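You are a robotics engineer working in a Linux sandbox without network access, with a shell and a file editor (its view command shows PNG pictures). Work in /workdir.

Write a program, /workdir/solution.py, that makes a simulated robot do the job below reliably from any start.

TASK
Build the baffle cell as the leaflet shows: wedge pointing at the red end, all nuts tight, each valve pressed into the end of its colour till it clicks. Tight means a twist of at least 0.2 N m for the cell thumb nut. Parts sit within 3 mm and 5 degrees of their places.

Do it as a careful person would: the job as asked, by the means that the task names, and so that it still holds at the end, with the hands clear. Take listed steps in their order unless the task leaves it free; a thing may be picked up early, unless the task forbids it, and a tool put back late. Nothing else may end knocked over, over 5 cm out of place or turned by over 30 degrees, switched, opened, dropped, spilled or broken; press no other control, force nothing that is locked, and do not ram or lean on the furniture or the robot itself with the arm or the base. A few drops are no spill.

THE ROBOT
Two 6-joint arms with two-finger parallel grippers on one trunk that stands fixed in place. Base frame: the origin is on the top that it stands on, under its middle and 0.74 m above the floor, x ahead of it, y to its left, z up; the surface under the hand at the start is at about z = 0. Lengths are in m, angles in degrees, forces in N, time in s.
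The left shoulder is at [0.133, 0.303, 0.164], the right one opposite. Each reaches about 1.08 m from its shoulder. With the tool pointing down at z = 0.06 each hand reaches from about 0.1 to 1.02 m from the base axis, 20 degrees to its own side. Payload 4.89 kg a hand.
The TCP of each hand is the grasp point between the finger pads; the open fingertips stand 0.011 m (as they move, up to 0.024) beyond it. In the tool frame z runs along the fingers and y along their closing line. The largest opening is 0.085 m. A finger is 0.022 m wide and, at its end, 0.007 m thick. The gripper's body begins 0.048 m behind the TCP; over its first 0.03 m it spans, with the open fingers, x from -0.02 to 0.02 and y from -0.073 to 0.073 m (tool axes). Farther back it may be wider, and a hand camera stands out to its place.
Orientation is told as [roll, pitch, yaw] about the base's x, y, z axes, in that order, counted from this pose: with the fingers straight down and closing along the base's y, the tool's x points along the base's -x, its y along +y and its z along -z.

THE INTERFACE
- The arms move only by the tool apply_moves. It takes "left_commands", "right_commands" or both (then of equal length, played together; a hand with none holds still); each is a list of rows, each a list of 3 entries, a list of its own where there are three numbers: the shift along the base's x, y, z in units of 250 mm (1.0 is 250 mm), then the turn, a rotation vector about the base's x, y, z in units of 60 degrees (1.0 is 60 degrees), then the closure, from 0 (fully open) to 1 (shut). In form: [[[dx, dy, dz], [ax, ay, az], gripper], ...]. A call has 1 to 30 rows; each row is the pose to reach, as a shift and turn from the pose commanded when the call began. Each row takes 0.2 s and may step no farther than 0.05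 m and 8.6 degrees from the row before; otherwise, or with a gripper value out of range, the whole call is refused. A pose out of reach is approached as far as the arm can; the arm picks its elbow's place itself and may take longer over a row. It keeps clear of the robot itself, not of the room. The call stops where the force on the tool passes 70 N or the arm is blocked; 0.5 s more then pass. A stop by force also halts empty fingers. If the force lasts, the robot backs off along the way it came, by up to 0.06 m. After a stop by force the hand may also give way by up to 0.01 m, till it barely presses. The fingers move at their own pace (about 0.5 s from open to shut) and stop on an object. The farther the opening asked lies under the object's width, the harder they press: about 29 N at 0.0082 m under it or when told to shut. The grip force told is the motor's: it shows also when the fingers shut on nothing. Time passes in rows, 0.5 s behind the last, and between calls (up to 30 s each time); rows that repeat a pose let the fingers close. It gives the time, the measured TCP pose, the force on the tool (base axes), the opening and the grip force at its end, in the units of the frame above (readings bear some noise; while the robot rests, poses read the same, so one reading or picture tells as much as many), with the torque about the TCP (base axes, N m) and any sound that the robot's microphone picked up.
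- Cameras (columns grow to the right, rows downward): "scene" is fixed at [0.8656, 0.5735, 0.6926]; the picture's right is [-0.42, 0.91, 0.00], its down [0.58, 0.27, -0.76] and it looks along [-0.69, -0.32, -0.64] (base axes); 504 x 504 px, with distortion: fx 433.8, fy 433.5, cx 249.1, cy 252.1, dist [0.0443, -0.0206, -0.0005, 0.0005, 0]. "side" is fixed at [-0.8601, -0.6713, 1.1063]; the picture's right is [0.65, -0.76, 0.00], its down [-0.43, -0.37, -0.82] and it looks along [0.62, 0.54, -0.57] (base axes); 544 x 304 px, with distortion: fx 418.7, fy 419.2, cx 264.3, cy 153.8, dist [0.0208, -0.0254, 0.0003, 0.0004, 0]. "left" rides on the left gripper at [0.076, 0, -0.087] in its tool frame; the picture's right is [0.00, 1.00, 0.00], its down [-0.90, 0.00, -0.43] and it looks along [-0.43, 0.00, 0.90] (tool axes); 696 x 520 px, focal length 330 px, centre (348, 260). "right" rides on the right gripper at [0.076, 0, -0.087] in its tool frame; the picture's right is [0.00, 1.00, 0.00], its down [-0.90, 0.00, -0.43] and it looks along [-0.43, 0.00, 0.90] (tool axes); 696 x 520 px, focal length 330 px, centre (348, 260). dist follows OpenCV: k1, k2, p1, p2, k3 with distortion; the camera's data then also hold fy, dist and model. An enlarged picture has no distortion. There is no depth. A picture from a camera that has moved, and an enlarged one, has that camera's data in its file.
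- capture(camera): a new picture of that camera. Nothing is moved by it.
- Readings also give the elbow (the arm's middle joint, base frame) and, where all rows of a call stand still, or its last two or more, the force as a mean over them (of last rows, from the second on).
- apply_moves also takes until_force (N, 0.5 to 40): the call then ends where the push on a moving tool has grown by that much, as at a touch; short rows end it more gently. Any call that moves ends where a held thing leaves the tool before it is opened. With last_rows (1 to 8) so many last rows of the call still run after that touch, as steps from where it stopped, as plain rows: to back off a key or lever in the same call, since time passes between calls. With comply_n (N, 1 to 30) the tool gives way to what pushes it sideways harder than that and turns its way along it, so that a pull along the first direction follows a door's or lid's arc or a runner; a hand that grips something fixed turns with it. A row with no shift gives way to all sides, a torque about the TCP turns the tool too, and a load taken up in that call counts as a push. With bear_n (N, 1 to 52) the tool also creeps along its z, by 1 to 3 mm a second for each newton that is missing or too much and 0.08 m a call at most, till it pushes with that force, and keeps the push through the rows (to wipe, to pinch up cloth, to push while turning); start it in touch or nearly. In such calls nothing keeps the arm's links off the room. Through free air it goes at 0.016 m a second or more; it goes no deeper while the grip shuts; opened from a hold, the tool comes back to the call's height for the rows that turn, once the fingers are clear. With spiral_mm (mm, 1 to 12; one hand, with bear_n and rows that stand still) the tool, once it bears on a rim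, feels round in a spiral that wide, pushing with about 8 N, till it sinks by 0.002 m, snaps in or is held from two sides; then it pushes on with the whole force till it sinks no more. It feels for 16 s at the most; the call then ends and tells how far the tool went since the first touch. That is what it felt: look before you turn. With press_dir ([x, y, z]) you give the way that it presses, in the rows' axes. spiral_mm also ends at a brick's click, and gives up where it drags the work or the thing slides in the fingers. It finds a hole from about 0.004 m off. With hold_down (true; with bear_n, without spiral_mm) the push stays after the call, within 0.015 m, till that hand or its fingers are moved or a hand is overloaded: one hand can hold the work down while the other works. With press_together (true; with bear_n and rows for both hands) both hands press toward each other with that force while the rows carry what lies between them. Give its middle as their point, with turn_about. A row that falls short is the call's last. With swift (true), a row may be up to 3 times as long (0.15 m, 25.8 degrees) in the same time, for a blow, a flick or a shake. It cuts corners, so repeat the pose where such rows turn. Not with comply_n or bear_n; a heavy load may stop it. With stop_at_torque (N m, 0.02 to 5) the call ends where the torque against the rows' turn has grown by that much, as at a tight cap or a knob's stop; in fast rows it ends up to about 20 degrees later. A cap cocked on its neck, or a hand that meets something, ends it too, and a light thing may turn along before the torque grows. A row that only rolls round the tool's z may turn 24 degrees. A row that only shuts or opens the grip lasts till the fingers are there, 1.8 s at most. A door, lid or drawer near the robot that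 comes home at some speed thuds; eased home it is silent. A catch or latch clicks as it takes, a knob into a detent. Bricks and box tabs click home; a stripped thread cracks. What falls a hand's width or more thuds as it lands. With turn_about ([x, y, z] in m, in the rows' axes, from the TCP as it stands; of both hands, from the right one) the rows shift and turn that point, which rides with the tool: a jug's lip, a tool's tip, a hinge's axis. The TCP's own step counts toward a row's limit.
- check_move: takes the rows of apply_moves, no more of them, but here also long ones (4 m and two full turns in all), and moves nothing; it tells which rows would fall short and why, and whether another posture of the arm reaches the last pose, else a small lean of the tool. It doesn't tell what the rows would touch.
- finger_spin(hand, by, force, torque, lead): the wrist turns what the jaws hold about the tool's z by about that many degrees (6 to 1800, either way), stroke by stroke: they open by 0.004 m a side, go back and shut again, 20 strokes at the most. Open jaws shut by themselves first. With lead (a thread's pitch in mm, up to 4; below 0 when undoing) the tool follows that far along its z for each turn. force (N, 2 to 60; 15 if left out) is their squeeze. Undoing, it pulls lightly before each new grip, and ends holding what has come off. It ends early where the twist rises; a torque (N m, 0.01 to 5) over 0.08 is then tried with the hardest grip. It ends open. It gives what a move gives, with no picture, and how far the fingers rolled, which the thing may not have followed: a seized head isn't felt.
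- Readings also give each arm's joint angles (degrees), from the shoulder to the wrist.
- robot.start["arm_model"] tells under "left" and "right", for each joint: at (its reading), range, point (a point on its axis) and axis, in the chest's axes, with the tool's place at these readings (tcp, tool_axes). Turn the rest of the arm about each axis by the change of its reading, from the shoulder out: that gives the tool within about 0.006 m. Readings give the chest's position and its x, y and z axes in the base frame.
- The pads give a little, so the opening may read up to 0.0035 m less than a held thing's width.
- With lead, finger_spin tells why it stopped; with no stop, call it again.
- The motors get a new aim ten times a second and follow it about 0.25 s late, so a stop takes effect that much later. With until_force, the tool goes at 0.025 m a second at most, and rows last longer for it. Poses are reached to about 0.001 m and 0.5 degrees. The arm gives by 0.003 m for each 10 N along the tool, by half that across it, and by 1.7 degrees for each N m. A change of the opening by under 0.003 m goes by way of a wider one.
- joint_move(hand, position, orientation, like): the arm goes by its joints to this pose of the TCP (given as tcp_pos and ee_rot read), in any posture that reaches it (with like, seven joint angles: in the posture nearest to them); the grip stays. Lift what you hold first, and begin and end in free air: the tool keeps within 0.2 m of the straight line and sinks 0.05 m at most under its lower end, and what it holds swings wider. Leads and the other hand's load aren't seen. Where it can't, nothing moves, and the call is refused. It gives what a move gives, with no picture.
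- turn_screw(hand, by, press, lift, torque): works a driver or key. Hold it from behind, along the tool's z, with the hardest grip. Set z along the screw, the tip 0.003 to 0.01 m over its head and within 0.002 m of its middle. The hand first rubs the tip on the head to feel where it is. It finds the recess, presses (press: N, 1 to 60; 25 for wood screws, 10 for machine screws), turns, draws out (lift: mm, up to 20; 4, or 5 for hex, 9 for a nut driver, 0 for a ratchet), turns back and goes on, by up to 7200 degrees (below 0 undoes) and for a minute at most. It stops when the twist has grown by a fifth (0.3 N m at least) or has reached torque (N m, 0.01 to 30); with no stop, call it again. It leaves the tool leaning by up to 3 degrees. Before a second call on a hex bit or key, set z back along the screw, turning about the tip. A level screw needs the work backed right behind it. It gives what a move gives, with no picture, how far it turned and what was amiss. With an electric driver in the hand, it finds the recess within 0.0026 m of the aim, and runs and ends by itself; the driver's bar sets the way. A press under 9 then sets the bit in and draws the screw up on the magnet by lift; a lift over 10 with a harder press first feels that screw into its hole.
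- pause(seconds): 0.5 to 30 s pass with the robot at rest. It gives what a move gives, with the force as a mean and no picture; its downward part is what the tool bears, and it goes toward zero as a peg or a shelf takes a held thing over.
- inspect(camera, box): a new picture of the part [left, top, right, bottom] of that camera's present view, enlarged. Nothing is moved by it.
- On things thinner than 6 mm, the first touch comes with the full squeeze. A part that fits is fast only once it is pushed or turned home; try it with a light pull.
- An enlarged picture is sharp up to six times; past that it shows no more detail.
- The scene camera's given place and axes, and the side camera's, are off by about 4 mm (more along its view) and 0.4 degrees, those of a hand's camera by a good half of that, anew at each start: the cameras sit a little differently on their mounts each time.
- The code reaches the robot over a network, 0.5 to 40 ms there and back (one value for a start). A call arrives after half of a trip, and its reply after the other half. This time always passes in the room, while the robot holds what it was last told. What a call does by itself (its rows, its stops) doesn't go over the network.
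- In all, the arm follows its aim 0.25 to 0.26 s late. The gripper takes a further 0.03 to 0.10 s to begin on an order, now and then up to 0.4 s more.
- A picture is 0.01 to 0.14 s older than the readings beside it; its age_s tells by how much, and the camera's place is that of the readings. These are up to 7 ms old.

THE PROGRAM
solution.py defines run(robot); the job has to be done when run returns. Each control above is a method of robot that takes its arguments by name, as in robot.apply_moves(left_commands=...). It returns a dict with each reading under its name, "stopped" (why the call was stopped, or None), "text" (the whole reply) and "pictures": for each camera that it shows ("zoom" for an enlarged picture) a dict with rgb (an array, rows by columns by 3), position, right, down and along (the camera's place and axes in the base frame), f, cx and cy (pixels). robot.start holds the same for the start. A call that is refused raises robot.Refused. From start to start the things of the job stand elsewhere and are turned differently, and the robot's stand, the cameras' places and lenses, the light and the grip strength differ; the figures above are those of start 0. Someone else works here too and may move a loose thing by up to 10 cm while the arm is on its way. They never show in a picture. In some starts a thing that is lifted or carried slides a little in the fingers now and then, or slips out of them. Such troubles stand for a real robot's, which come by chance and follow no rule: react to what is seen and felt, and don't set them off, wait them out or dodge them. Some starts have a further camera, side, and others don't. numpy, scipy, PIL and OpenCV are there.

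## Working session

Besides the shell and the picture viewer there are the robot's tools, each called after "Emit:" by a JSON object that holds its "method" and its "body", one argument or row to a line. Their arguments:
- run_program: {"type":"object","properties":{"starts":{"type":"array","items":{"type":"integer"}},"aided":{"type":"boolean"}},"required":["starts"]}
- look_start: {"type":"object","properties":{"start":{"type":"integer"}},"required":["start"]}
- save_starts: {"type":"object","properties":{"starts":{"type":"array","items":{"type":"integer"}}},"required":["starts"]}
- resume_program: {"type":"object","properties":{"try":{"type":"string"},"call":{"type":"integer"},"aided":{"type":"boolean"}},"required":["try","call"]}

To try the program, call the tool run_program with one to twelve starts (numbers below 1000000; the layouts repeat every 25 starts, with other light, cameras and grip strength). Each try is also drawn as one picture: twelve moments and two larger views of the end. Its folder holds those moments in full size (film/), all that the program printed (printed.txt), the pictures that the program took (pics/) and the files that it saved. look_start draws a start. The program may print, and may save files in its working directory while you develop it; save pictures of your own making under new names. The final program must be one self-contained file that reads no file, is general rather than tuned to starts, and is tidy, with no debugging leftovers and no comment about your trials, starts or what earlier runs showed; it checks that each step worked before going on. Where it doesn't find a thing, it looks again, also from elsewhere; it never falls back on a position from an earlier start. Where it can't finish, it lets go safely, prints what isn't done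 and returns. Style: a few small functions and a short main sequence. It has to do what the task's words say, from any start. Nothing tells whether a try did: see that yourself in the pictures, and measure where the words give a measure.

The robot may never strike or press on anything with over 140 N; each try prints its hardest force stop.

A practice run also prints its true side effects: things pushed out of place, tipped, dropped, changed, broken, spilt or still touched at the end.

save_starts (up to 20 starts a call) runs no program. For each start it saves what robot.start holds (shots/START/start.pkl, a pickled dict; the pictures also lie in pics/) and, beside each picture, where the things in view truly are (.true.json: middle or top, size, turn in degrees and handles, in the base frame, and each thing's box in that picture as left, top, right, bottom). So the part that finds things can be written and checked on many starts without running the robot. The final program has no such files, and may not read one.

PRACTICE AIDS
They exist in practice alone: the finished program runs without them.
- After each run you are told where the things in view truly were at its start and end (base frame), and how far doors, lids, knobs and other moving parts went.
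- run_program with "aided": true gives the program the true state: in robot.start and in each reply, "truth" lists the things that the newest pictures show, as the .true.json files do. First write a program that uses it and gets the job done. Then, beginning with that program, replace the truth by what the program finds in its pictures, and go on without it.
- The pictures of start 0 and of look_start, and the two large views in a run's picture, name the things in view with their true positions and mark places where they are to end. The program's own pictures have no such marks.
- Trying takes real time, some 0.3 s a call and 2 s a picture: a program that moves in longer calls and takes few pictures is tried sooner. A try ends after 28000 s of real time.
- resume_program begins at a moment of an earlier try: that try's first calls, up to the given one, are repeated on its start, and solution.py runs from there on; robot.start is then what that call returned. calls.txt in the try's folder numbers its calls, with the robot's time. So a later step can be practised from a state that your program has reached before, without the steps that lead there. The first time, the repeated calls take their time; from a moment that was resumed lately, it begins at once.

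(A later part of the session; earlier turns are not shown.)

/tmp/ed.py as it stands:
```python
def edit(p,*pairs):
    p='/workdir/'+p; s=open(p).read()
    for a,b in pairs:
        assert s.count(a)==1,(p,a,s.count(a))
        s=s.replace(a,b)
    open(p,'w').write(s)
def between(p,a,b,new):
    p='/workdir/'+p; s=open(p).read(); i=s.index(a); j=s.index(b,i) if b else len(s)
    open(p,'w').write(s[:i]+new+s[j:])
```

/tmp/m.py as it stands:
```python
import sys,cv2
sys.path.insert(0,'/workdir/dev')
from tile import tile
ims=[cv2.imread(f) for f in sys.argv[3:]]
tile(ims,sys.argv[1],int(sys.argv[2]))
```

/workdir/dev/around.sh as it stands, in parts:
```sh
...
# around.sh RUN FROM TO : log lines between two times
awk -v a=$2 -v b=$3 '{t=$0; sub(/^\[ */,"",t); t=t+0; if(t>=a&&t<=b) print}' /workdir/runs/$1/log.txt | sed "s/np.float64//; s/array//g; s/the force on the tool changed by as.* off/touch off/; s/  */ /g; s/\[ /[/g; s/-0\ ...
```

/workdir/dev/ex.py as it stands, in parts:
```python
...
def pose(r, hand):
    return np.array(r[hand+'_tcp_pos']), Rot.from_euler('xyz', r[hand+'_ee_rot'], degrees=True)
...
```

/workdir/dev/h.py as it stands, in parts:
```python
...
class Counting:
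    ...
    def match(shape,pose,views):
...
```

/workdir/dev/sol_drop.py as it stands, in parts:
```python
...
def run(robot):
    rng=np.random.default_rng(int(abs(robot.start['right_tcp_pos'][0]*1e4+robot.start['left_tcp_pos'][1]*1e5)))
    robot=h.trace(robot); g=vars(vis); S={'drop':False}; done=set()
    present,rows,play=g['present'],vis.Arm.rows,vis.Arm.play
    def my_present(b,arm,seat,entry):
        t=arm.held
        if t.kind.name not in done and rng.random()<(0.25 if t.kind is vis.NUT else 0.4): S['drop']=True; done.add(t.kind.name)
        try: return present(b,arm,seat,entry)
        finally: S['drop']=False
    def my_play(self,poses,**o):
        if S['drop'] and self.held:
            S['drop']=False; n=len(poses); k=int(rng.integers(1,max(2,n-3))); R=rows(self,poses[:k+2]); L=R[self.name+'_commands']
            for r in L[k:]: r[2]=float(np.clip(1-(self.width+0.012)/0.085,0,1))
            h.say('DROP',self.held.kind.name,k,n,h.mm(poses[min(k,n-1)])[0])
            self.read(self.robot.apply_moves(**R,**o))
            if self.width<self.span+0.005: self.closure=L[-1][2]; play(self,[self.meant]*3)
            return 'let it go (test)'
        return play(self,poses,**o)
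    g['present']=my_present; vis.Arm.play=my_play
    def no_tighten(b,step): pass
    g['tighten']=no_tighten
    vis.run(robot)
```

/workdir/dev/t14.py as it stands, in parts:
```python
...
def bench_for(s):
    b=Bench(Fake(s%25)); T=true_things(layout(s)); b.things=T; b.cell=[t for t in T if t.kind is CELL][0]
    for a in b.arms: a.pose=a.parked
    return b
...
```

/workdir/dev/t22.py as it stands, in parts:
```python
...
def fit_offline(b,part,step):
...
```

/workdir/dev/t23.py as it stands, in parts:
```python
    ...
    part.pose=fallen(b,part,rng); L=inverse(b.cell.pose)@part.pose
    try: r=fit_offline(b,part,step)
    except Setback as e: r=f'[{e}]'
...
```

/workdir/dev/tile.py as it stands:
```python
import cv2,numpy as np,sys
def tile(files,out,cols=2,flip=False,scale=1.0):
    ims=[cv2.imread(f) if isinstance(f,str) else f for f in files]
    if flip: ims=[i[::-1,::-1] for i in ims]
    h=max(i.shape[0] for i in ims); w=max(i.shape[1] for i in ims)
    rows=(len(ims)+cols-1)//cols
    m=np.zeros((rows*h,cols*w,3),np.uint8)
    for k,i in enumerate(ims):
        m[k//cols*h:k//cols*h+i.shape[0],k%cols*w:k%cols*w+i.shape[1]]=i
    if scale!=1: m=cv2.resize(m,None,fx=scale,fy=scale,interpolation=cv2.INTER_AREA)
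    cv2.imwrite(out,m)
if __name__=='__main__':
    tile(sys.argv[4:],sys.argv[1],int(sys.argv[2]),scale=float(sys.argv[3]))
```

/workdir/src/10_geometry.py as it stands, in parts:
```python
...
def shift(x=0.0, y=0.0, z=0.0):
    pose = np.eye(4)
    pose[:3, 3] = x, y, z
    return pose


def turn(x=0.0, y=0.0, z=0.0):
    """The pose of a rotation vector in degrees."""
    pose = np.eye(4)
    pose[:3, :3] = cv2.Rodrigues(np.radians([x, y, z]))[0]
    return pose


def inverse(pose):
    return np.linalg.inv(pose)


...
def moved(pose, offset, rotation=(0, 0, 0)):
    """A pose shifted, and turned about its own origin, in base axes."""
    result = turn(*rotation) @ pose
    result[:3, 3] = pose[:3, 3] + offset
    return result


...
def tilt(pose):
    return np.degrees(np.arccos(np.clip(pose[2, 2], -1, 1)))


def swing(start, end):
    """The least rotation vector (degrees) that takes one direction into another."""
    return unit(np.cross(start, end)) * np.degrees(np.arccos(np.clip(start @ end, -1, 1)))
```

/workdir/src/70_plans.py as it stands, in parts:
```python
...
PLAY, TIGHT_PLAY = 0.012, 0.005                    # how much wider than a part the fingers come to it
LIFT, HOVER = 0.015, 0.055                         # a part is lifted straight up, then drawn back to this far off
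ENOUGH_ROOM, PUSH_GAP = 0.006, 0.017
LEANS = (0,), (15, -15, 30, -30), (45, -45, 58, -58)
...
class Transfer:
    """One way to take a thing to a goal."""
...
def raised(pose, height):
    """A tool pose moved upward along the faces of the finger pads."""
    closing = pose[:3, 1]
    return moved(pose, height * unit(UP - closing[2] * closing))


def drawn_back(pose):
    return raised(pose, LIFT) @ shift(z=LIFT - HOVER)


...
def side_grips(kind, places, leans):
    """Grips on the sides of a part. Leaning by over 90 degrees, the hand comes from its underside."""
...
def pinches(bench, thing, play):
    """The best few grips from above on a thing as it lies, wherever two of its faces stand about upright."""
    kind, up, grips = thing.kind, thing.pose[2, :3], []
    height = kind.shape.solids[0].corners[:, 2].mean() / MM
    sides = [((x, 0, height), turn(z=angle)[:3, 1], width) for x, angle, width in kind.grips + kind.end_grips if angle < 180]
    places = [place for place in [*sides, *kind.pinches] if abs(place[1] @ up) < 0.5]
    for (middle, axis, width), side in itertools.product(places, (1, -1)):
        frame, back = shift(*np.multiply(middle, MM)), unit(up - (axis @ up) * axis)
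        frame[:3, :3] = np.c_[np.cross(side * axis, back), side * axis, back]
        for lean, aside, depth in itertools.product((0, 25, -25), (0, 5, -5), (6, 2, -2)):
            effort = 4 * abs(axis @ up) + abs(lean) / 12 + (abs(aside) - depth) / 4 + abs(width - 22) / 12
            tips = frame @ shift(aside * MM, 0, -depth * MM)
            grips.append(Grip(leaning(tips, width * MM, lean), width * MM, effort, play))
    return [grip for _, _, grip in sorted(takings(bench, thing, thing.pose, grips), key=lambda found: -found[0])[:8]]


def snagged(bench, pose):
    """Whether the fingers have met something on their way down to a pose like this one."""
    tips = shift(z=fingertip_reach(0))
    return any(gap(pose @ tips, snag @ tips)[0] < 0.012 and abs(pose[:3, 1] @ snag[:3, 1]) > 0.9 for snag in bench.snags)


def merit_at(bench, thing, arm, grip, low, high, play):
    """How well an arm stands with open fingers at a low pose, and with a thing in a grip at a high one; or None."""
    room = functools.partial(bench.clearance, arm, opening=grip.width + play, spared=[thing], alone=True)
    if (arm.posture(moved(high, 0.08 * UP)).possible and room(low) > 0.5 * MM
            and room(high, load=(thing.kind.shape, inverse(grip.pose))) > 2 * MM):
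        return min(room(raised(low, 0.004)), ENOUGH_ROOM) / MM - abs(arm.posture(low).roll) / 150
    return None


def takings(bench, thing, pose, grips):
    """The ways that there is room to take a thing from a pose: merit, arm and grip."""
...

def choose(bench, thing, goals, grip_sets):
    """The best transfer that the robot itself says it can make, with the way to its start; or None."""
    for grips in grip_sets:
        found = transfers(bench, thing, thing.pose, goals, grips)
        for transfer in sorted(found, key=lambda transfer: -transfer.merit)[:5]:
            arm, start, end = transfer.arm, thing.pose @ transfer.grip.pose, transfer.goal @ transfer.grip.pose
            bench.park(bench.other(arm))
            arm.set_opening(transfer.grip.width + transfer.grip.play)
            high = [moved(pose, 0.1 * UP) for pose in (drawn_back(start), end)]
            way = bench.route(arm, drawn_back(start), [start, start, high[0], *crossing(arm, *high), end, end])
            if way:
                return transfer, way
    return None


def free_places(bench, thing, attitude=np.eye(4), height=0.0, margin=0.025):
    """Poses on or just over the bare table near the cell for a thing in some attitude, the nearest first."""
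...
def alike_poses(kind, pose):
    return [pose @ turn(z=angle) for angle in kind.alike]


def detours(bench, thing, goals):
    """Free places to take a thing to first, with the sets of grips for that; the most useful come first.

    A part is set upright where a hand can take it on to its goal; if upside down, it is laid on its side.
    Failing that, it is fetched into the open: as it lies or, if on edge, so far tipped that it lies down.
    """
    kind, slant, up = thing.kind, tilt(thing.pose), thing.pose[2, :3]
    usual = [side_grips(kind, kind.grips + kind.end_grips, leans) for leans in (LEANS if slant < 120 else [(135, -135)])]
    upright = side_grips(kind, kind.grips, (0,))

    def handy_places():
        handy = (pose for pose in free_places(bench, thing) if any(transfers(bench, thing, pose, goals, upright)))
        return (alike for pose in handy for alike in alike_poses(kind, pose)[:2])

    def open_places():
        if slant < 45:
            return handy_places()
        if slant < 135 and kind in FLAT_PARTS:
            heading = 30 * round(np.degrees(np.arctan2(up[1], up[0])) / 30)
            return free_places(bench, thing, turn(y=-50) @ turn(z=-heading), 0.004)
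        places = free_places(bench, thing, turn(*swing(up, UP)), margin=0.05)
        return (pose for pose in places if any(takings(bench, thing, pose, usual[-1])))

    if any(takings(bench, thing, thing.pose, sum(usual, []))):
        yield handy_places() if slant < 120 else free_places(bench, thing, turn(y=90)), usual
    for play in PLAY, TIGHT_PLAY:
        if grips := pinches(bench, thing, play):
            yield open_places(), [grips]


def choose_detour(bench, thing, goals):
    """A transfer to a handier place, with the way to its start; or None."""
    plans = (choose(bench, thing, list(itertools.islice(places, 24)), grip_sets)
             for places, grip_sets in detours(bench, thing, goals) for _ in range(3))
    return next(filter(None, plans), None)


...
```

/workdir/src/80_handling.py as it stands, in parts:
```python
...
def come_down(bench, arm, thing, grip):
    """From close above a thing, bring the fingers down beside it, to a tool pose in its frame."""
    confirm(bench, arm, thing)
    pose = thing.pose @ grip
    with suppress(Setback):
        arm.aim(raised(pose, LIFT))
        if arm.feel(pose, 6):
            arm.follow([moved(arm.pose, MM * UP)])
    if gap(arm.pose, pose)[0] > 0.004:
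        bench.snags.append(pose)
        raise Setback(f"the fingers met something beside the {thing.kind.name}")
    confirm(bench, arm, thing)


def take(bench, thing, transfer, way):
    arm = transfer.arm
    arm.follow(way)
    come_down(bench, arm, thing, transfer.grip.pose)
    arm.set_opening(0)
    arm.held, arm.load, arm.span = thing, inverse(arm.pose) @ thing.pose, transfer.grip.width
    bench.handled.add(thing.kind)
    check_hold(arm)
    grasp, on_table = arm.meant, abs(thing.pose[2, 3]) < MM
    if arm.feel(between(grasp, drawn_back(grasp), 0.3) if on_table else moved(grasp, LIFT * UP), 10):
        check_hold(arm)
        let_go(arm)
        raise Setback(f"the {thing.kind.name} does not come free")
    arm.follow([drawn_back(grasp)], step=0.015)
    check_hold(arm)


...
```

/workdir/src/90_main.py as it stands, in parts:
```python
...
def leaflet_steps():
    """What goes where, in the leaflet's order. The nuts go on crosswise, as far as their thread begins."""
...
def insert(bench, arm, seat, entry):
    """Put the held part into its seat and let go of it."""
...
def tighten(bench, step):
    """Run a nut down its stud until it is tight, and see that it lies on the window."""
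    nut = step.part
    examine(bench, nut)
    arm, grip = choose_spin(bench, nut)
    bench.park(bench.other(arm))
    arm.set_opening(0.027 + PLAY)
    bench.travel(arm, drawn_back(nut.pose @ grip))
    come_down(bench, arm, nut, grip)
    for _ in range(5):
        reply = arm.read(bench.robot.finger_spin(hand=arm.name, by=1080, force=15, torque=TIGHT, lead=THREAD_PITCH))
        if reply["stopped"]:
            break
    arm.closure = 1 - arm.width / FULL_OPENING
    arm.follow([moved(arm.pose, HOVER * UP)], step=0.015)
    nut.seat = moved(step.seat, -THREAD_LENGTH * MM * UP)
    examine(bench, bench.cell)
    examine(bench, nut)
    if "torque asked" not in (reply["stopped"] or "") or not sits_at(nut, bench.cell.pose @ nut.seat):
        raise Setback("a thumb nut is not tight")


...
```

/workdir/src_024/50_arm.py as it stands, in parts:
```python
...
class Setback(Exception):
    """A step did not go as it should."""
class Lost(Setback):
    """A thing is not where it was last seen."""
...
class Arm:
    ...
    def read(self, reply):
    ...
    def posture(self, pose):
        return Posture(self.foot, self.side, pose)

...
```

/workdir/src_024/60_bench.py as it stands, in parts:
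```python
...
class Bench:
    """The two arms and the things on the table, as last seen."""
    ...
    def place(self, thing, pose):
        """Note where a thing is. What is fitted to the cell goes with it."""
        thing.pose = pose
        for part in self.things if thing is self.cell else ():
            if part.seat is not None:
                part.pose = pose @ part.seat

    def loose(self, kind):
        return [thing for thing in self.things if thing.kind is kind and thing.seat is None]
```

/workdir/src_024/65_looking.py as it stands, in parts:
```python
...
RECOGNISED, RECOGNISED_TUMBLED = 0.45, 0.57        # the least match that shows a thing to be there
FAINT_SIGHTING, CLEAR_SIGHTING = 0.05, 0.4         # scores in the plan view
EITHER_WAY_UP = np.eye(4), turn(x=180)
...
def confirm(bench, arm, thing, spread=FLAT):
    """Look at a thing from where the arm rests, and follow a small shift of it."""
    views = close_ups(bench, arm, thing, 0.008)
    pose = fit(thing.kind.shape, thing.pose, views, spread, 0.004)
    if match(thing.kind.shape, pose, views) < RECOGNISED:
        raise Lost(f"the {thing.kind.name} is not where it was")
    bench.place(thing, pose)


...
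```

```bash
cd /workdir/dev && cat > /tmp/p.py <<'E'
import faulthandler,sys,runpy
faulthandler.dump_traceback_later(50,exit=True)
sys.argv=['t23.py',sys.argv[1]]; sys.path.insert(0,'.')
runpy.run_path('t23.py',run_name='__main__')
E
sed -i 's/^    try: r=fit_offline(b,part,step)/    if os.environ.get("V"): print(seed,part.kind.name,(L[:3,3]\/MM).round(),round(tilt(L)),(part.pose[:3,3]\/MM).round(),flush=True)\n&/' t23.py; (V=1 python3 /tmp/p.py 217 > /tmp/a.txt 2>&1 & V=1 python3 /tmp/p.py 241 > /tmp/b.txt 2>&1; wait); grep -v "runpy\|p.py" /tmp/a.txt | head -16;  grep -v "runpy\|p.py" /tmp/b.txt | head -16
```

```text
217 red valve [86. 98.  9.] 88 [379.  -9.   9.]
217 red valve [86 98  9] 88 r30 2
241 thumb nut [ -14. -148.   13.] 90 [181. 121.  13.]
241 thumb nut [ -14 -148   13] 90 r30 1
```

```bash
cd /workdir && python3 - <<'E'
s=open('dev/sol_drop.py').read()
s=s.replace("rng.random()<(0.25 if t.kind is vis.NUT else 0.4)","S.get('fresh',0)<=1 and t.kind is vis.BLUE_VALVE and not S.get('lay')")
s=s.replace("    vis.run(robot)","""    steps=vis.leaflet_steps(); g['leaflet_steps']=lambda:steps[10:]
    ob=vis.Bench.obstacles
    def obstacles(b,spared=()):
        extra=[] if b.cell.pose is None or b.cell in spared else [(s.kind.shape,b.cell.pose@vis.moved(s.seat,-0.007*vis.UP*(s.kind is vis.NUT))) for s in steps[3:10]]
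        return ob(b,spared)+extra
    vis.Bench.obstacles=obstacles
    take=g['take']
    def my_take(b,t,*a):
        if vis.tilt(t.pose)>30: S['lay']=True
        return take(b,t,*a)
    g['take']=my_take; g['ATTEMPTS']=4
    vis.run(robot)""")
open('dev/sol_valve.py','w').write(s)
E
cp dev/sol_valve.py solution.py
```

```text
(no output)
```

Emit:
{"method": "run_program", "body": {
  "starts": [176,182,181,180]
}}

```text
start 176: the program ran to its end; ended at 2288 s after 917 calls; force stops 0; side effects: none; picture: runs/025_start176/film.png
truly, at the start (base frame, m): baffle cell base middle [0.237, 0.294, 0.026], turned 89.0 degrees; yellow wedge baffle middle [0.372, -0.057, 0.005], turned -162.0 degrees; green diamond baffle middle [0.215, 0.107, 0.005], turned 164.0 degrees; orange bar baffle middle [0.257, 0.018, 0.005], turned -61.0 degrees; black spacer strip middle [0.118, 0.616, 0.005], turned -91.0 degrees; black spacer strip middle [0.251, 0.569, 0.005], turned -70.0 degrees; clear cell window middle [0.371, 0.612, 0.015], turned -90.0 degrees; cell thumb nut middle [0.434, 0.305, 0.008], turned 176.0 degrees; cell thumb nut middle [0.477, 0.123, 0.008], turned -41.0 degrees; cell thumb nut middle [0.168, 0.047, 0.008], turned 24.0 degrees; cell thumb nut middle [0.275, 0.094, 0.008], turned -107.0 degrees; red cell valve middle [0.364, 0.299, 0.029], turned -86.0 degrees; blue cell valve middle [0.443, 0.324, 0.013], turned 46.0 degrees; baffle logbook middle [0.595, 0.68, 0.007], turned -86.0 degrees; leaflet middle [0.616, 0.31, 0.133], turned -89.0 degrees
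truly, at the end (base frame, m): baffle cell base middle [0.237, 0.294, 0.026], turned 89.0 degrees; yellow wedge baffle middle [0.372, -0.057, 0.005], turned -162.0 degrees; green diamond baffle middle [0.215, 0.107, 0.005], turned 164.0 degrees; orange bar baffle middle [0.257, 0.018, 0.005], turned -61.0 degrees; black spacer strip middle [0.118, 0.616, 0.005], turned -91.0 degrees; black spacer strip middle [0.251, 0.569, 0.005], turned -70.0 degrees; clear cell window middle [0.371, 0.612, 0.015], turned -90.0 degrees; cell thumb nut middle [0.433, 0.305, 0.008], turned 178.0 degrees; cell thumb nut middle [0.477, 0.123, 0.008], turned -41.0 degrees; cell thumb nut middle [0.168, 0.047, 0.008], turned 24.0 degrees; cell thumb nut middle [0.275, 0.094, 0.008], turned -107.0 degrees; red cell valve middle [0.23, 0.174, 0.052], turned 90.0 degrees; blue cell valve middle [0.235, -0.082, 0.009], turned -162.0 degrees
[271] detour blue valve
[308] Setback: the blue valve is not in the hand.
[406] detour blue valve
[469] detour blue valve
[540] detour blue valve
[610] detour blue valve
[681] detour blue valve
[751] detour blue valve
[821] detour blue valve
[891] detour blue valve
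[953] Setback: the blue valve does not sit right.
[1064] detour blue valve
[1135] detour blue valve
[1206] detour blue valve
[1276] detour blue valve
[1346] detour blue valve
[1416] detour blue valve
[1487] detour blue valve
[1558] detour blue valve
[1620] Setback: the blue valve does not sit right.
[1723] detour blue valve
[1794] detour blue valve
[1864] detour blue valve
[1935] detour blue valve
[2005] detour blue valve
[2076] detour blue valve
[2146] detour blue valve
[2216] detour blue valve
[2278] Setback: the blue valve does not sit right.
[2278] Stopped: the blue valve could not be fitted. Not done: blue valve.

start 182: the program ran to its end; ended at 350 s after 176 calls; force stops 0; side effects: none; picture: runs/025_start182/film.png
truly, at the start (base frame, m): baffle cell base middle [0.305, 0.118, 0.026], turned -89.0 degrees; yellow wedge baffle middle [0.114, -0.059, 0.005], turned 11.0 degrees; green diamond baffle middle [0.29, -0.06, 0.005], turned -16.0 degrees; orange bar baffle middle [0.169, -0.102, 0.005], turned 146.0 degrees; black spacer strip middle [0.136, 0.19, 0.005], turned -64.0 degrees; black spacer strip middle [0.278, 0.38, 0.005], turned -103.0 degrees; clear cell window middle [0.413, 0.4, 0.015], turned -86.0 degrees; cell thumb nut middle [0.297, -0.116, 0.008], turned -68.0 degrees; cell thumb nut middle [0.457, 0.027, 0.008], turned 91.0 degrees; cell thumb nut middle [0.375, -0.098, 0.008], turned -79.0 degrees; cell thumb nut middle [0.3, -0.233, 0.008], turned -112.0 degrees; red cell valve middle [0.389, 0.082, 0.01], turned -31.0 degrees; blue cell valve middle [0.413, 0.241, 0.029], turned -135.0 degrees; leaflet middle [0.615, 0.091, 0.133], turned -91.0 degrees; baffle logbook middle [0.595, 0.48, 0.007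], turned -86.0 degrees; fitting stand middle [0.419, 0.144, 0.01], turned -64.0 degrees
truly, at the end (base frame, m): baffle cell base middle [0.305, 0.118, 0.026], turned -89.0 degrees; yellow wedge baffle middle [0.114, -0.059, 0.005], turned 11.0 degrees; green diamond baffle middle [0.29, -0.06, 0.005], turned -16.0 degrees; orange bar baffle middle [0.169, -0.102, 0.005], turned 146.0 degrees; black spacer strip middle [0.136, 0.19, 0.005], turned -64.0 degrees; black spacer strip middle [0.278, 0.38, 0.005], turned -103.0 degrees; clear cell window middle [0.413, 0.4, 0.015], turned -86.0 degrees; cell thumb nut middle [0.297, -0.116, 0.008], turned -68.0 degrees; cell thumb nut middle [0.457, 0.027, 0.008], turned 91.0 degrees; cell thumb nut middle [0.375, -0.098, 0.008], turned -79.0 degrees; cell thumb nut middle [0.3, -0.233, 0.008], turned -112.0 degrees; red cell valve middle [0.308, 0.238, 0.052], turned -89.0 degrees; blue cell valve middle [0.311, -0.002, 0.052], turned -89.0 degrees
[334] The baffle cell is built.

start 181: the program ran to its end; ended at 808 s after 326 calls; force stops 0; side effects: none; picture: runs/025_start181/film.png
truly, at the start (base frame, m): baffle cell base middle [0.301, 0.103, 0.026], turned -91.0 degrees; yellow wedge baffle middle [0.317, -0.26, 0.005], turned -108.0 degrees; green diamond baffle middle [0.204, -0.013, 0.005], turned -169.0 degrees; orange bar baffle middle [0.275, -0.161, 0.005], turned -43.0 degrees; black spacer strip middle [0.099, 0.227, 0.005], turned 110.0 degrees; black spacer strip middle [0.281, 0.366, 0.005], turned -103.0 degrees; clear cell window middle [0.415, 0.37, 0.015], turned -88.0 degrees; cell thumb nut middle [0.225, -0.076, 0.008], turned -172.0 degrees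; cell thumb nut middle [0.39, -0.103, 0.008], turned 40.0 degrees; cell thumb nut middle [0.293, -0.096, 0.008], turned 26.0 degrees; cell thumb nut middle [0.47, -0.102, 0.008], turned -86.0 degrees; red cell valve middle [0.462, -0.012, 0.029], turned 26.0 degrees; blue cell valve middle [0.376, 0.179, 0.011], turned 165.0 degrees; baffle logbook middle [0.595, 0.48, 0.007], turned -86.0 degrees; leaflet middle [0.605, 0.079, 0.133], turned -89.0 degrees; fitting stand middle [0.413, 0.16, 0.01], turned -90.0 degrees
truly, at the end (base frame, m): baffle cell base middle [0.301, 0.103, 0.026], turned -91.0 degrees; yellow wedge baffle middle [0.317, -0.26, 0.005], turned -108.0 degrees; green diamond baffle middle [0.204, -0.013, 0.005], turned -169.0 degrees; orange bar baffle middle [0.275, -0.161, 0.005], turned -43.0 degrees; black spacer strip middle [0.099, 0.227, 0.005], turned 110.0 degrees; black spacer strip middle [0.281, 0.366, 0.005], turned -103.0 degrees; clear cell window middle [0.415, 0.37, 0.015], turned -88.0 degrees; cell thumb nut middle [0.225, -0.076, 0.008], turned -172.0 degrees; cell thumb nut middle [0.39, -0.103, 0.008], turned 40.0 degrees; cell thumb nut middle [0.293, -0.096, 0.008], turned 26.0 degrees; cell thumb nut middle [0.47, -0.102, 0.008], turned -86.0 degrees; red cell valve middle [0.308, 0.223, 0.052], turned -91.0 degrees; blue cell valve middle [0.376, 0.179, 0.011], turned 165.0 degrees
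[270] detour blue valve
[270] push blue valve left [372.3 223.1  37.6] [372.3  98.1  37.6] 1.1
[329] Setback: the blue valve is not where it was.
[439] detour blue valve
[439] push blue valve left [372.5 223.9  37.7] [372.5  98.9  37.7] 1.5
[482] Setback: the blue valve is not where it was.
[599] detour blue valve
[599] push blue valve left [372.2 223.9  37.3] [372.2  98.9  37.3] 0.8
[643] Setback: the blue valve is not where it was.
[753] detour blue valve
[753] push blue valve left [372.3 223.9  37.8] [372.3  98.9  37.8] 1.1
[794] Setback: the blue valve is not where it was.
[794] Stopped: the blue valve could not be fitted. Not done: blue valve.

start 180: the program ran to its end; ended at 512 s after 242 calls; force stops 0; side effects: none; picture: runs/025_start180/film.png
truly, at the start (base frame, m): baffle cell base middle [0.289, 0.315, 0.026], turned -86.0 degrees; yellow wedge baffle middle [0.232, -0.087, 0.005], turned 30.0 degrees; green diamond baffle middle [0.247, 0.047, 0.005], turned 61.0 degrees; orange bar baffle middle [0.127, 0.099, 0.005], turned 154.0 degrees; black spacer strip middle [0.14, 0.562, 0.005], turned 98.0 degrees; black spacer strip middle [0.267, 0.664, 0.005], turned -42.0 degrees; clear cell window middle [0.42, 0.594, 0.015], turned -86.0 degrees; cell thumb nut middle [0.215, 0.124, 0.008], turned -107.0 degrees; cell thumb nut middle [0.301, 0.034, 0.008], turned -107.0 degrees; cell thumb nut middle [0.304, -0.072, 0.008], turned -175.0 degrees; cell thumb nut middle [0.362, 0.044, 0.008], turned -135.0 degrees; red cell valve middle [0.417, 0.248, 0.029], turned 46.0 degrees; blue cell valve middle [0.388, 0.354, 0.029], turned -131.0 degrees; baffle logbook middle [0.595, 0.68, 0.007], turned -86.0 degrees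; leaflet middle [0.602, 0.294, 0.133], turned -87.0 degrees; fitting stand middle [0.418, 0.35, 0.01], turned -90.0 degrees
truly, at the end (base frame, m): baffle cell base middle [0.289, 0.314, 0.026], turned -86.0 degrees; yellow wedge baffle middle [0.232, -0.087, 0.005], turned 30.0 degrees; green diamond baffle middle [0.247, 0.047, 0.005], turned 61.0 degrees; orange bar baffle middle [0.127, 0.099, 0.005], turned 154.0 degrees; black spacer strip middle [0.14, 0.562, 0.005], turned 98.0 degrees; black spacer strip middle [0.267, 0.664, 0.005], turned -42.0 degrees; clear cell window middle [0.42, 0.594, 0.015], turned -86.0 degrees; cell thumb nut middle [0.215, 0.124, 0.008], turned -107.0 degrees; cell thumb nut middle [0.301, 0.034, 0.008], turned -107.0 degrees; cell thumb nut middle [0.304, -0.072, 0.008], turned -175.0 degrees; cell thumb nut middle [0.362, 0.044, 0.008], turned -135.0 degrees; red cell valve middle [0.285, 0.434, 0.052], turned -86.0 degrees; blue cell valve middle [0.302, 0.195, 0.052], turned -86.0 degrees
[322] DROP blue valve 18 25 [327.  194.4 131.2]
[327] Setback: the left arm let it go (test).
[494] The baffle cell is built.
```

```bash
cd /workdir/runs; grep -v "confirm\|play\|look_in" 025_start176/log.txt | sed -n '14,44p' | sed 's/np.float64//; s/array//g; s/  */ /g' | cut -c1-175; echo; sed -n '/push blue/,$p' 025_start181/log.txt | head -16 | sed 's/  */ /g' | cut -c1-175; grep "examine blue" 025_start181/log.txt | sed 's/  */ /g' | cut -c1-110
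```

```text
[ 250.6 #127] o012 examine red valve right 0.72 [233.6 173.9 23. ] [-0. 0. 92.3] moved [-0.2 0.3 -0. ] [-0. 0. 3.1]
[ 250.6 #127] sits red valve True [ 0.3 0.2 -0. ] [-0. 0. 3.1]
[ 250.6 #127] ===== fit_part blue valve
[ 270.7 #133] o013 examine blue valve right 0.55 [423.2 347.5 11.3] [ 99.7 -11.3 80.7] moved [ 0.1 -0.1 -0.1] [-0.6 0.2 -0.2]
[ 270.7 #133] choose blue valve None 0.8
[ 270.7 #133] detour blue valve
[ 293.5 #135] choose blue valve ('right', (9.3), ([22.7, 13.1, 50.7]), ([ 23.7, -88.5, 23.4]), 0.021, 0.012) 5.5
[ 293.5 #135] detour to (([420. , 43.7, 10.2]), ([ 45.9, -76.5, 0. ])) 12.4
[ 308.0 #143] Setback: the blue valve is not in the hand.
[ 361.9 #168] o016 things 11.4 [('cell base', 236, 294, 0), ('leaflet', 521, 309, 0), ('logbook', 593, 675, 0), ('spacer strip', 251, 570, 0), ('spacer strip', 119, 615, 0), (
[ 382.2 #176] o017 examine cell base left 0.84 [236.6 293.5 0. ] [ 0. -0. 89.1] moved [ 0.6 -0.5 0. ] [ 0. -0. 1.1]
[ 391.6 #182] o018 examine blue valve left 0.67 [428.1 358.5 8.3] [ 86.8 -57.9 98.6] moved [-26.9 43.5 48.3] [ 86.8 -57.9 98.6]
[ 406.0 #188] o019 examine blue valve left 0.72 [427.9 358.4 8.3] [ 86.9 -57.9 98.7] moved [-0.2 -0. 0. ] [-0. -0. 0.]
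[ 406.0 #188] choose blue valve None 0.8
[ 406.0 #188] detour blue valve
[ 425.1 #190] choose blue valve ('left', (9.3), ([ 22.7, -13.1, 51.7]), ([-113.4, 30.4, 107.9]), 0.021, 0.012) 3.2
[ 425.1 #190] detour to (([170. , -56.5, 8.2]), ([ 91.4, -54.2, 102.8])) 9.0
[ 469.0 #216] o023 examine blue valve left 0.55 [169.7 -55. 7.8] [ 91. -53.9 102.1] moved [ 0.2 0. -0.8] [-0.7 0.2 -0.5]
[ 469.0 #216] choose blue valve None 0.7
[ 469.0 #216] detour blue valve
[ 469.0 #216] choose blue valve None 0.8
[ 469.0 #216] choose blue valve None 0.8
[ 469.0 #216] choose blue valve None 0.7
[ 500.3 #218] choose blue valve ('left', (12.6), ([17.6, -4.7, 51.3]), ([-122.3, 16.1, 116.5]), 0.021, 0.012) 4.5
[ 500.3 #218] detour to (([220. , -56.5, 8.1]), ([ 91.9, -53.1, 102.9])) 201.9
[ 539.7 #243] o027 examine blue valve left 0.64 [218.3 -56.2 8.3] [ 91.6 -53.1 102.2] moved [-0.5 0.4 0. ] [-0. -0. -0.5]
[ 539.7 #243] choose blue valve None 1.3
[ 539.7 #243] detour blue valve
[ 539.7 #243] choose blue valve None 0.9
[ 539.7 #243] choose blue valve None 0.9
[ 539.7 #243] choose blue valve None 0.7

[ 270.2 #137] push blue valve left [372.3 223.1 37.6] [372.3 98.1 37.6] 1.1
[ 320.7 #145] o014 confirm blue valve left 0.46 [390.8 204.4 5.1] [ 71.4 69.5 -133.8] moved [-0.1 1.2 -0. ] [ 0. -0. -0.2]
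[ 328.9 #149] play {'until_force': 6} None off [-0.6 -0. -0.3] F [0.5, 1.0, -0.5] w 0.0
[ 328.9 #150] o015 confirm blue valve left 0.0 [390.9 204.1 5.1] [ 71.4 69.5 -133.8] moved [ 0. -0.3 0. ] [ 0. -0. -0.]
[ 328.9 #150] Setback: the blue valve is not where it was.
[ 390.9 #178] o016 things 10.7 [('cell base', 302, 102, 0), ('leaflet', 512, 75, 0), ('logbook', 596, 471, 0), ('spacer strip', 284, 363, 0), ('spacer strip', 101, 225, 0), ('
[ 409.6 #186] o017 examine cell base left 0.87 [302. 102. 0.] [ -0. -0. -90.7] moved [0. 0. 0.] [-0. -0. 1.3]
[ 419.2 #192] o018 examine blue valve left 0.51 [390.8 204.3 4.7] [ 72.3 -18.9 -38.1] moved [28.8 39.3 44.7] [ 72.3 -18.9 -38.1]
[ 439.1 #198] o019 examine blue valve left 0.7 [391.1 204.1 5.6] [ 71.8 69.4 -132.4] moved [ 0.3 -0.2 0.9] [ 68. 89.8 -34.1]
[ 439.1 #198] choose blue valve None 1.7
[ 439.1 #198] detour blue valve
[ 439.1 #198] detour to None 12.4
[ 439.1 #198] push blue valve left [372.5 223.9 37.7] [372.5 98.9 37.7] 1.5
[ 474.1 #202] o020 confirm blue valve left 0.65 [390.1 203.4 5.6] [ 72. 69.4 -132.6] moved [-1. -0.6 0. ] [-0. -0. -0.2]
[ 482.2 #206] play {'until_force': 6} None off [-0.8 0. -0.1] F [-0.3, -0.4, 0.2] w 0.0
[ 482.2 #207] o021 confirm blue valve left 0.0 [390.1 203.4 5.6] [ 72. 69.4 -132.6] moved [0. 0. 0.] [0. 0. 0.]
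[ 164.1 #86] o005 examine blue valve right 0.65 [390.9 203.5 5.3] [ 70.7 72.4 -135.2] moved [25.9 38.5 45.3] [
[ 270.2 #137] o013 examine blue valve right 0.66 [390.9 203.2 5.1] [ 71.2 69.6 -133.7] moved [ 0.1 -0.2 -0.2] 
[ 419.2 #192] o018 examine blue valve left 0.51 [390.8 204.3 4.7] [ 72.3 -18.9 -38.1] moved [28.8 39.3 44.7] [
[ 439.1 #198] o019 examine blue valve left 0.7 [391.1 204.1 5.6] [ 71.8 69.4 -132.4] moved [ 0.3 -0.2 0.9] [ 6
[ 580.6 #250] o024 examine blue valve left 0.68 [390.5 204.1 4.3] [ 69.9 69.4 -133.8] moved [25.5 39.1 44.3] [
[ 599.0 #256] o025 examine blue valve left 0.65 [390.6 204. 4.6] [ 69.9 70.3 -134.3] moved [ 0.1 -0.1 0.3] [ 0
[ 734.1 #307] o030 examine blue valve left 0.64 [390.3 204. 3.7] [ 70.1 66.3 -133. ] moved [28.3 39. 43.7] [ 7
[ 753.1 #313] o031 examine blue valve left 0.68 [390.8 204.1 5.5] [ 72. 68.2 -131.3] moved [0.5 0.1 1.8] [ 1.8
```

```bash
cd /workdir/runs; python3 /tmp/m.py /tmp/x.jpg 1 $(ls 025_start181/o*_examine.jpg | sed -n '4p') $(ls 025_start176/o*_examine.jpg | sed -n '2p;14p'); ls -la --time-style=full-iso 025_start*/log.txt | awk '{print $7,$9}'
```

```text
08:09:19.430348467 025_start176/log.txt
06:25:17.855897088 025_start180/log.txt
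06:35:23.150686606 025_start181/log.txt
06:22:44.326800593 025_start182/log.txt
```

View /tmp/x.jpg

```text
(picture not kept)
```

```bash
cd /workdir && grep -B6 "not in the hand" runs/025_start176/log.txt | sed 's/  */ /g' | cut -c1-150 | tail -5; cat > /tmp/e3.py <<'E'
import sys; sys.path.insert(0,'/tmp')
from ed import *
between('src/70_plans.py','def merit_at','def choose(','''def merit_at(bench, thing, arm, grip, pose, taking):
    """How well an arm stands to take a thing from a pose, or to put it there; None if it has no room."""
    low = pose @ grip.pose
    high, play = (drawn_back(low), grip.play) if taking else (moved(low, HOVER * UP), PLAY / 2)
    room = functools.partial(bench.clearance, arm, opening=grip.width + play, spared=[thing], alone=True)
    if (arm.posture(moved(high, 0.08 * UP)).possible and not (taking and snagged(bench, low)) and room(low) > 0.5 * MM
            and room(high, load=(thing.kind.shape, inverse(grip.pose))) > 2 * MM):
        return min(room(raised(low, 0.004)), ENOUGH_ROOM) / MM - abs(arm.posture(low).roll) / 150 - grip.effort / 2
    return None


def chances(bench, thing, pose, grips, taking=True):
    """The arms and grips that have room to take a thing from a pose, or to put it there."""
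    for grip, arm in itertools.product(grips, bench.arms):
        merit = merit_at(bench, thing, arm, grip, pose, taking)
        if merit is not None:
            yield Transfer(arm, grip, pose, merit)


def best(transfers, count):
    return sorted(transfers, key=lambda transfer: -transfer.merit)[:count]


def transfers(bench, thing, goals, grips):
    """The ways to take a thing to one of some goals with room for the arm."""
    known = {}
    for first, goal in itertools.product(chances(bench, thing, thing.pose, grips), goals):
        arm, grip = first.arm, first.grip
        key = arm, grip.width, ((goal @ grip.pose).round(4) + 0.0).tobytes()
        if key not in known:
            known[key] = merit_at(bench, thing, arm, grip, goal, taking=False)
        if known[key] is not None:
            yield Transfer(arm, grip, goal, first.merit + known[key] - gap(arm.pose, thing.pose)[0])


''')
edit('src/70_plans.py',('''        found = transfers(bench, thing, thing.pose, goals, grips)
        for transfer in sorted(found, key=lambda transfer: -transfer.merit)[:5]:
''','''        for transfer in best(transfers(bench, thing, goals, grips), 5):
'''),
('''    return [grip for _, _, grip in sorted(takings(bench, thing, thing.pose, grips), key=lambda found: -found[0])[:8]]
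''','''    return [chance.grip for chance in best(chances(bench, thing, thing.pose, grips), 8)]
'''),
('effort = 4 * abs(axis @ up) + abs(lean) / 12 + (abs(aside) - depth) / 4 + abs(width - 22) / 12','effort = 8 * abs(axis @ up) + abs(lean) / 6 + (abs(aside) - depth) / 2 + abs(width - 22) / 6'))
between('src/70_plans.py','def detours','def choose_detour','''def handy_places(bench, thing, goals):
    """Free places from which a hand could take a thing, set upright, on to one of its goals."""
    kind, onward = thing.kind, []
    for leans in LEANS:
        grips = side_grips(kind, kind.grips, leans)
        onward = onward or best((chance for goal in goals[:2] for chance in chances(bench, thing, goal, grips, False)), 8)
    for pose in free_places(bench, thing):
        if any(merit_at(bench, thing, chance.arm, chance.grip, pose, taking=True) is not None for chance in onward):
            yield from alike_poses(kind, pose)[:2]


def open_places(bench, thing, grips):
    """Free places for a tumbled thing: as it lies, with room for some grips; if on edge, tipped to lie down."""
    up = thing.pose[2, :3]
    if tilt(thing.pose) < 135 and thing.kind in FLAT_PARTS:
        heading = 30 * round(np.degrees(np.arctan2(up[1], up[0])) / 30)
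        return free_places(bench, thing, turn(y=-50) @ turn(z=-heading), 0.004)
    places = free_places(bench, thing, turn(*swing(up, UP)), margin=0.05)
    return (pose for pose in itertools.islice(places, 100) if any(chances(bench, thing, pose, grips)))


def detours(bench, thing, goals):
    """Places to take a thing to first, with the sets of grips for that; the most useful come first.

    A part is set upright or, if upside down, laid on its side. Failing that, it is fetched into the open.
    """
    kind, slant = thing.kind, tilt(thing.pose)
    usual = [side_grips(kind, kind.grips + kind.end_grips, leans) for leans in (LEANS if slant < 120 else [(135, -135)])]
    if any(chances(bench, thing, thing.pose, sum(usual, []))):
        yield handy_places(bench, thing, goals) if slant < 120 else free_places(bench, thing, turn(y=90)), usual
    for play in PLAY, TIGHT_PLAY:
        if grips := pinches(bench, thing, play):
            yield handy_places(bench, thing, goals) if slant < 45 else open_places(bench, thing, usual[-1]), [grips]


''')
edit('src/80_handling.py',('''        raise Setback(f"the fingers met something beside the {thing.kind.name}")
    confirm(bench, arm, thing)
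''','''        raise Setback(f"the fingers met something beside the {thing.kind.name}")
'''),('''    come_down(bench, arm, thing, transfer.grip.pose)
''','''    come_down(bench, arm, thing, transfer.grip.pose)
    confirm(bench, arm, thing)
'''))
edit('src/90_main.py',('''    come_down(bench, arm, nut, grip)
''','''    come_down(bench, arm, nut, grip)
    confirm(bench, arm, nut)
'''))
edit('src/65_looking.py',('''    if match(thing.kind.shape, pose, views) < RECOGNISED:
        raise Lost(f"the {thing.kind.name} is not where it was")
    bench.place(thing, pose)''','''    if match(thing.kind.shape, pose, views) < (CONFIRMED_VALVE if thing.kind in VALVES else RECOGNISED):
        raise Lost(f"the {thing.kind.name} is not where it was")
    bench.place(thing, pose)'''),('FAINT_SIGHTING, CLEAR','CONFIRMED_VALVE = 0.36                             # bare steel shows fewer of its edges\nFAINT_SIGHTING, CLEAR'))
E
python3 /tmp/e3.py && cd dev && cat > t31.py <<'E'
"""offline: the lying valves of earlier tries"""
from t22 import *
C=[(1,BLUE_VALVE,[423.2,347.5,11.3],[99.7,-11.3,80.7]),(1,BLUE_VALVE,[425.4,361.6,6.6],[76.7,42.1,45.3]),(6,BLUE_VALVE,[390.8,204.1,5.5],[72,68.2,-131.3]),(5,BLUE_VALVE,[398.6,356.5,5.7],[63.9,-64.8,-72.9]),
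(7,RED_VALVE,[408.9,130.9,26.5],[34.2,-100.9,11.8]),(12,BLUE_VALVE,[325.9,108.9,7.4],[-111.5,29.6,123.8]),(20,BLUE_VALVE,[419.6,504.7,8.1],[22.7,-85.8,38.8]),(3,RED_VALVE,[421.3,228.2,6.3],[83.8,6.1,5.5])]
for n in map(int,sys.argv[1:]):
    s,k,p,r=C[n]; b=bench_for(s); t0=time.time()
    for a in b.arms: a.meant=a.pose
    for step in leaflet_steps():
        part=min(b.loose(step.kind),key=lambda p:gap(p.pose,b.cell.pose@step.seat)[0])
        if step.kind is k: break
        part.seat=moved(step.seat,-.007*UP*(step.kind is NUT)); part.pose=b.cell.pose@part.seat
    part.pose=shift(*np.array(p)*MM)@turn(*r)
    try: r=fit_offline(b,part,step)
    except Setback as e: r=f'[{e}]'
    print(n,s,r,round(time.time()-t0),flush=True)
E
(timeout 150 python3 t31.py 0 2 4 6 > /tmp/a.txt 2>&1 & timeout 150 python3 t31.py 1 3 5 7 > /tmp/b.txt 2>&1; wait); cat /tmp/a.txt /tmp/b.txt
```

```text
[ 293.5 #135] detour to (array([420. , 43.7, 10.2]), array([ 45.9, -76.5, 0. ])) 12.4
[ 298.8 #137] o014 confirm blue valve right 0.5 [423.4 347.4 11.3] [ 99.8 -10.9 81. ] moved [ 0.2 -0. -0. ] [-0. 0. 0.5]
[ 306.8 #141] play {'until_force': 6} None off [1.1 0.3 0.3] F [-0.1, -0.5, 0.6] w 0.0327
[ 306.8 #142] o015 confirm blue valve right 0.6 [423.7 347.3 11.3] [ 99.8 -10.9 81. ] moved [ 0.4 -0.1 -0. ] [-0. 0. -0.1]
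[ 308.0 #143] Setback: the blue valve is not in the hand.
0 1 D21l15 9
2 6 Sr45 16
4 7 F27l58 19
6 20 D21l15 8
1 1 D21r15 9
3 5 F15r58 14
5 12 F10r58 14
7 3 F21l58 20
```

```bash
cd /workdir && python3 - <<'E'
s=open('dev/sol_valve.py').read()
s=s.replace("    g['take']=my_take;","""    import time; t0=time.time(); br=g['bring']
    def bring(*a):
        if time.time()-t0>660: raise vis.Setback('test time over')
        return br(*a)
    g['bring']=bring
    g['take']=my_take;""").replace("g['ATTEMPTS']=4","g['ATTEMPTS']=3")
open('dev/sol_valve.py','w').write(s)
E
cp dev/sol_valve.py solution.py
```

```text
(no output)
```

Emit:
{"method": "run_program", "body": {
  "starts": [176,181]
}}

```text
start 176: the program ran to its end; ended at 636 s after 288 calls; force stops 0; side effects: none; picture: runs/026_start176/film.png
truly, at the start (base frame, m): baffle cell base middle [0.237, 0.294, 0.026], turned 89.0 degrees; yellow wedge baffle middle [0.372, -0.057, 0.005], turned -162.0 degrees; green diamond baffle middle [0.215, 0.107, 0.005], turned 164.0 degrees; orange bar baffle middle [0.257, 0.018, 0.005], turned -61.0 degrees; black spacer strip middle [0.118, 0.616, 0.005], turned -91.0 degrees; black spacer strip middle [0.251, 0.569, 0.005], turned -70.0 degrees; clear cell window middle [0.371, 0.612, 0.015], turned -90.0 degrees; cell thumb nut middle [0.434, 0.305, 0.008], turned 176.0 degrees; cell thumb nut middle [0.477, 0.123, 0.008], turned -41.0 degrees; cell thumb nut middle [0.168, 0.047, 0.008], turned 24.0 degrees; cell thumb nut middle [0.275, 0.094, 0.008], turned -107.0 degrees; red cell valve middle [0.364, 0.299, 0.029], turned -86.0 degrees; blue cell valve middle [0.443, 0.324, 0.013], turned 46.0 degrees; baffle logbook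 middle [0.595, 0.68, 0.007], turned -86.0 degrees; leaflet middle [0.616, 0.31, 0.133], turned -89.0 degrees
truly, at the end (base frame, m): baffle cell base middle [0.237, 0.294, 0.026], turned 89.0 degrees; yellow wedge baffle middle [0.372, -0.057, 0.005], turned -162.0 degrees; green diamond baffle middle [0.215, 0.107, 0.005], turned 164.0 degrees; orange bar baffle middle [0.257, 0.018, 0.005], turned -61.0 degrees; black spacer strip middle [0.118, 0.616, 0.005], turned -91.0 degrees; black spacer strip middle [0.251, 0.569, 0.005], turned -70.0 degrees; clear cell window middle [0.371, 0.612, 0.015], turned -90.0 degrees; cell thumb nut middle [0.436, 0.302, 0.008], turned -176.0 degrees; cell thumb nut middle [0.477, 0.123, 0.008], turned -41.0 degrees; cell thumb nut middle [0.168, 0.047, 0.008], turned 24.0 degrees; cell thumb nut middle [0.275, 0.094, 0.008], turned -107.0 degrees; red cell valve middle [0.23, 0.174, 0.052], turned 90.0 degrees; blue cell valve middle [0.234, 0.414, 0.052], turned 90.0 degrees
[274] detour blue valve
[313] Setback: the blue valve is not in the hand.
[410] detour blue valve
[473] detour blue valve
[614] The baffle cell is built.

start 181: the program ran to its end; ended at 514 s after 230 calls; force stops 0; side effects: none; picture: runs/026_start181/film.png
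truly, at the start (base frame, m): baffle cell base middle [0.301, 0.103, 0.026], turned -91.0 degrees; yellow wedge baffle middle [0.317, -0.26, 0.005], turned -108.0 degrees; green diamond baffle middle [0.204, -0.013, 0.005], turned -169.0 degrees; orange bar baffle middle [0.275, -0.161, 0.005], turned -43.0 degrees; black spacer strip middle [0.099, 0.227, 0.005], turned 110.0 degrees; black spacer strip middle [0.281, 0.366, 0.005], turned -103.0 degrees; clear cell window middle [0.415, 0.37, 0.015], turned -88.0 degrees; cell thumb nut middle [0.225, -0.076, 0.008], turned -172.0 degrees; cell thumb nut middle [0.39, -0.103, 0.008], turned 40.0 degrees; cell thumb nut middle [0.293, -0.096, 0.008], turned 26.0 degrees; cell thumb nut middle [0.47, -0.102, 0.008], turned -86.0 degrees; red cell valve middle [0.462, -0.012, 0.029], turned 26.0 degrees; blue cell valve middle [0.376, 0.179, 0.011], turned 165.0 degrees; baffle logbook middle [0.595, 0.48, 0.007], turned -86.0 degrees; leaflet middle [0.605, 0.079, 0.133], turned -89.0 degrees; fitting stand middle [0.413, 0.16, 0.01], turned -90.0 degrees
truly, at the end (base frame, m): baffle cell base middle [0.301, 0.103, 0.026], turned -91.0 degrees; yellow wedge baffle middle [0.317, -0.26, 0.005], turned -108.0 degrees; green diamond baffle middle [0.204, -0.013, 0.005], turned -169.0 degrees; orange bar baffle middle [0.275, -0.161, 0.005], turned -43.0 degrees; black spacer strip middle [0.099, 0.227, 0.005], turned 110.0 degrees; black spacer strip middle [0.281, 0.366, 0.005], turned -103.0 degrees; clear cell window middle [0.415, 0.37, 0.015], turned -88.0 degrees; cell thumb nut middle [0.225, -0.076, 0.008], turned -172.0 degrees; cell thumb nut middle [0.39, -0.103, 0.008], turned 40.0 degrees; cell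 thumb nut middle [0.293, -0.096, 0.008], turned 26.0 degrees; cell thumb nut middle [0.47, -0.102, 0.008], turned -86.0 degrees; red cell valve middle [0.308, 0.223, 0.052], turned -91.0 degrees; blue cell valve middle [0.304, -0.017, 0.052], turned -89.0 degrees
[271] detour blue valve
[271] push blue valve left [372.1 222.9  37.5] [372.1  97.9  37.5] 1.1
[343] detour blue valve
[491] The baffle cell is built.
```

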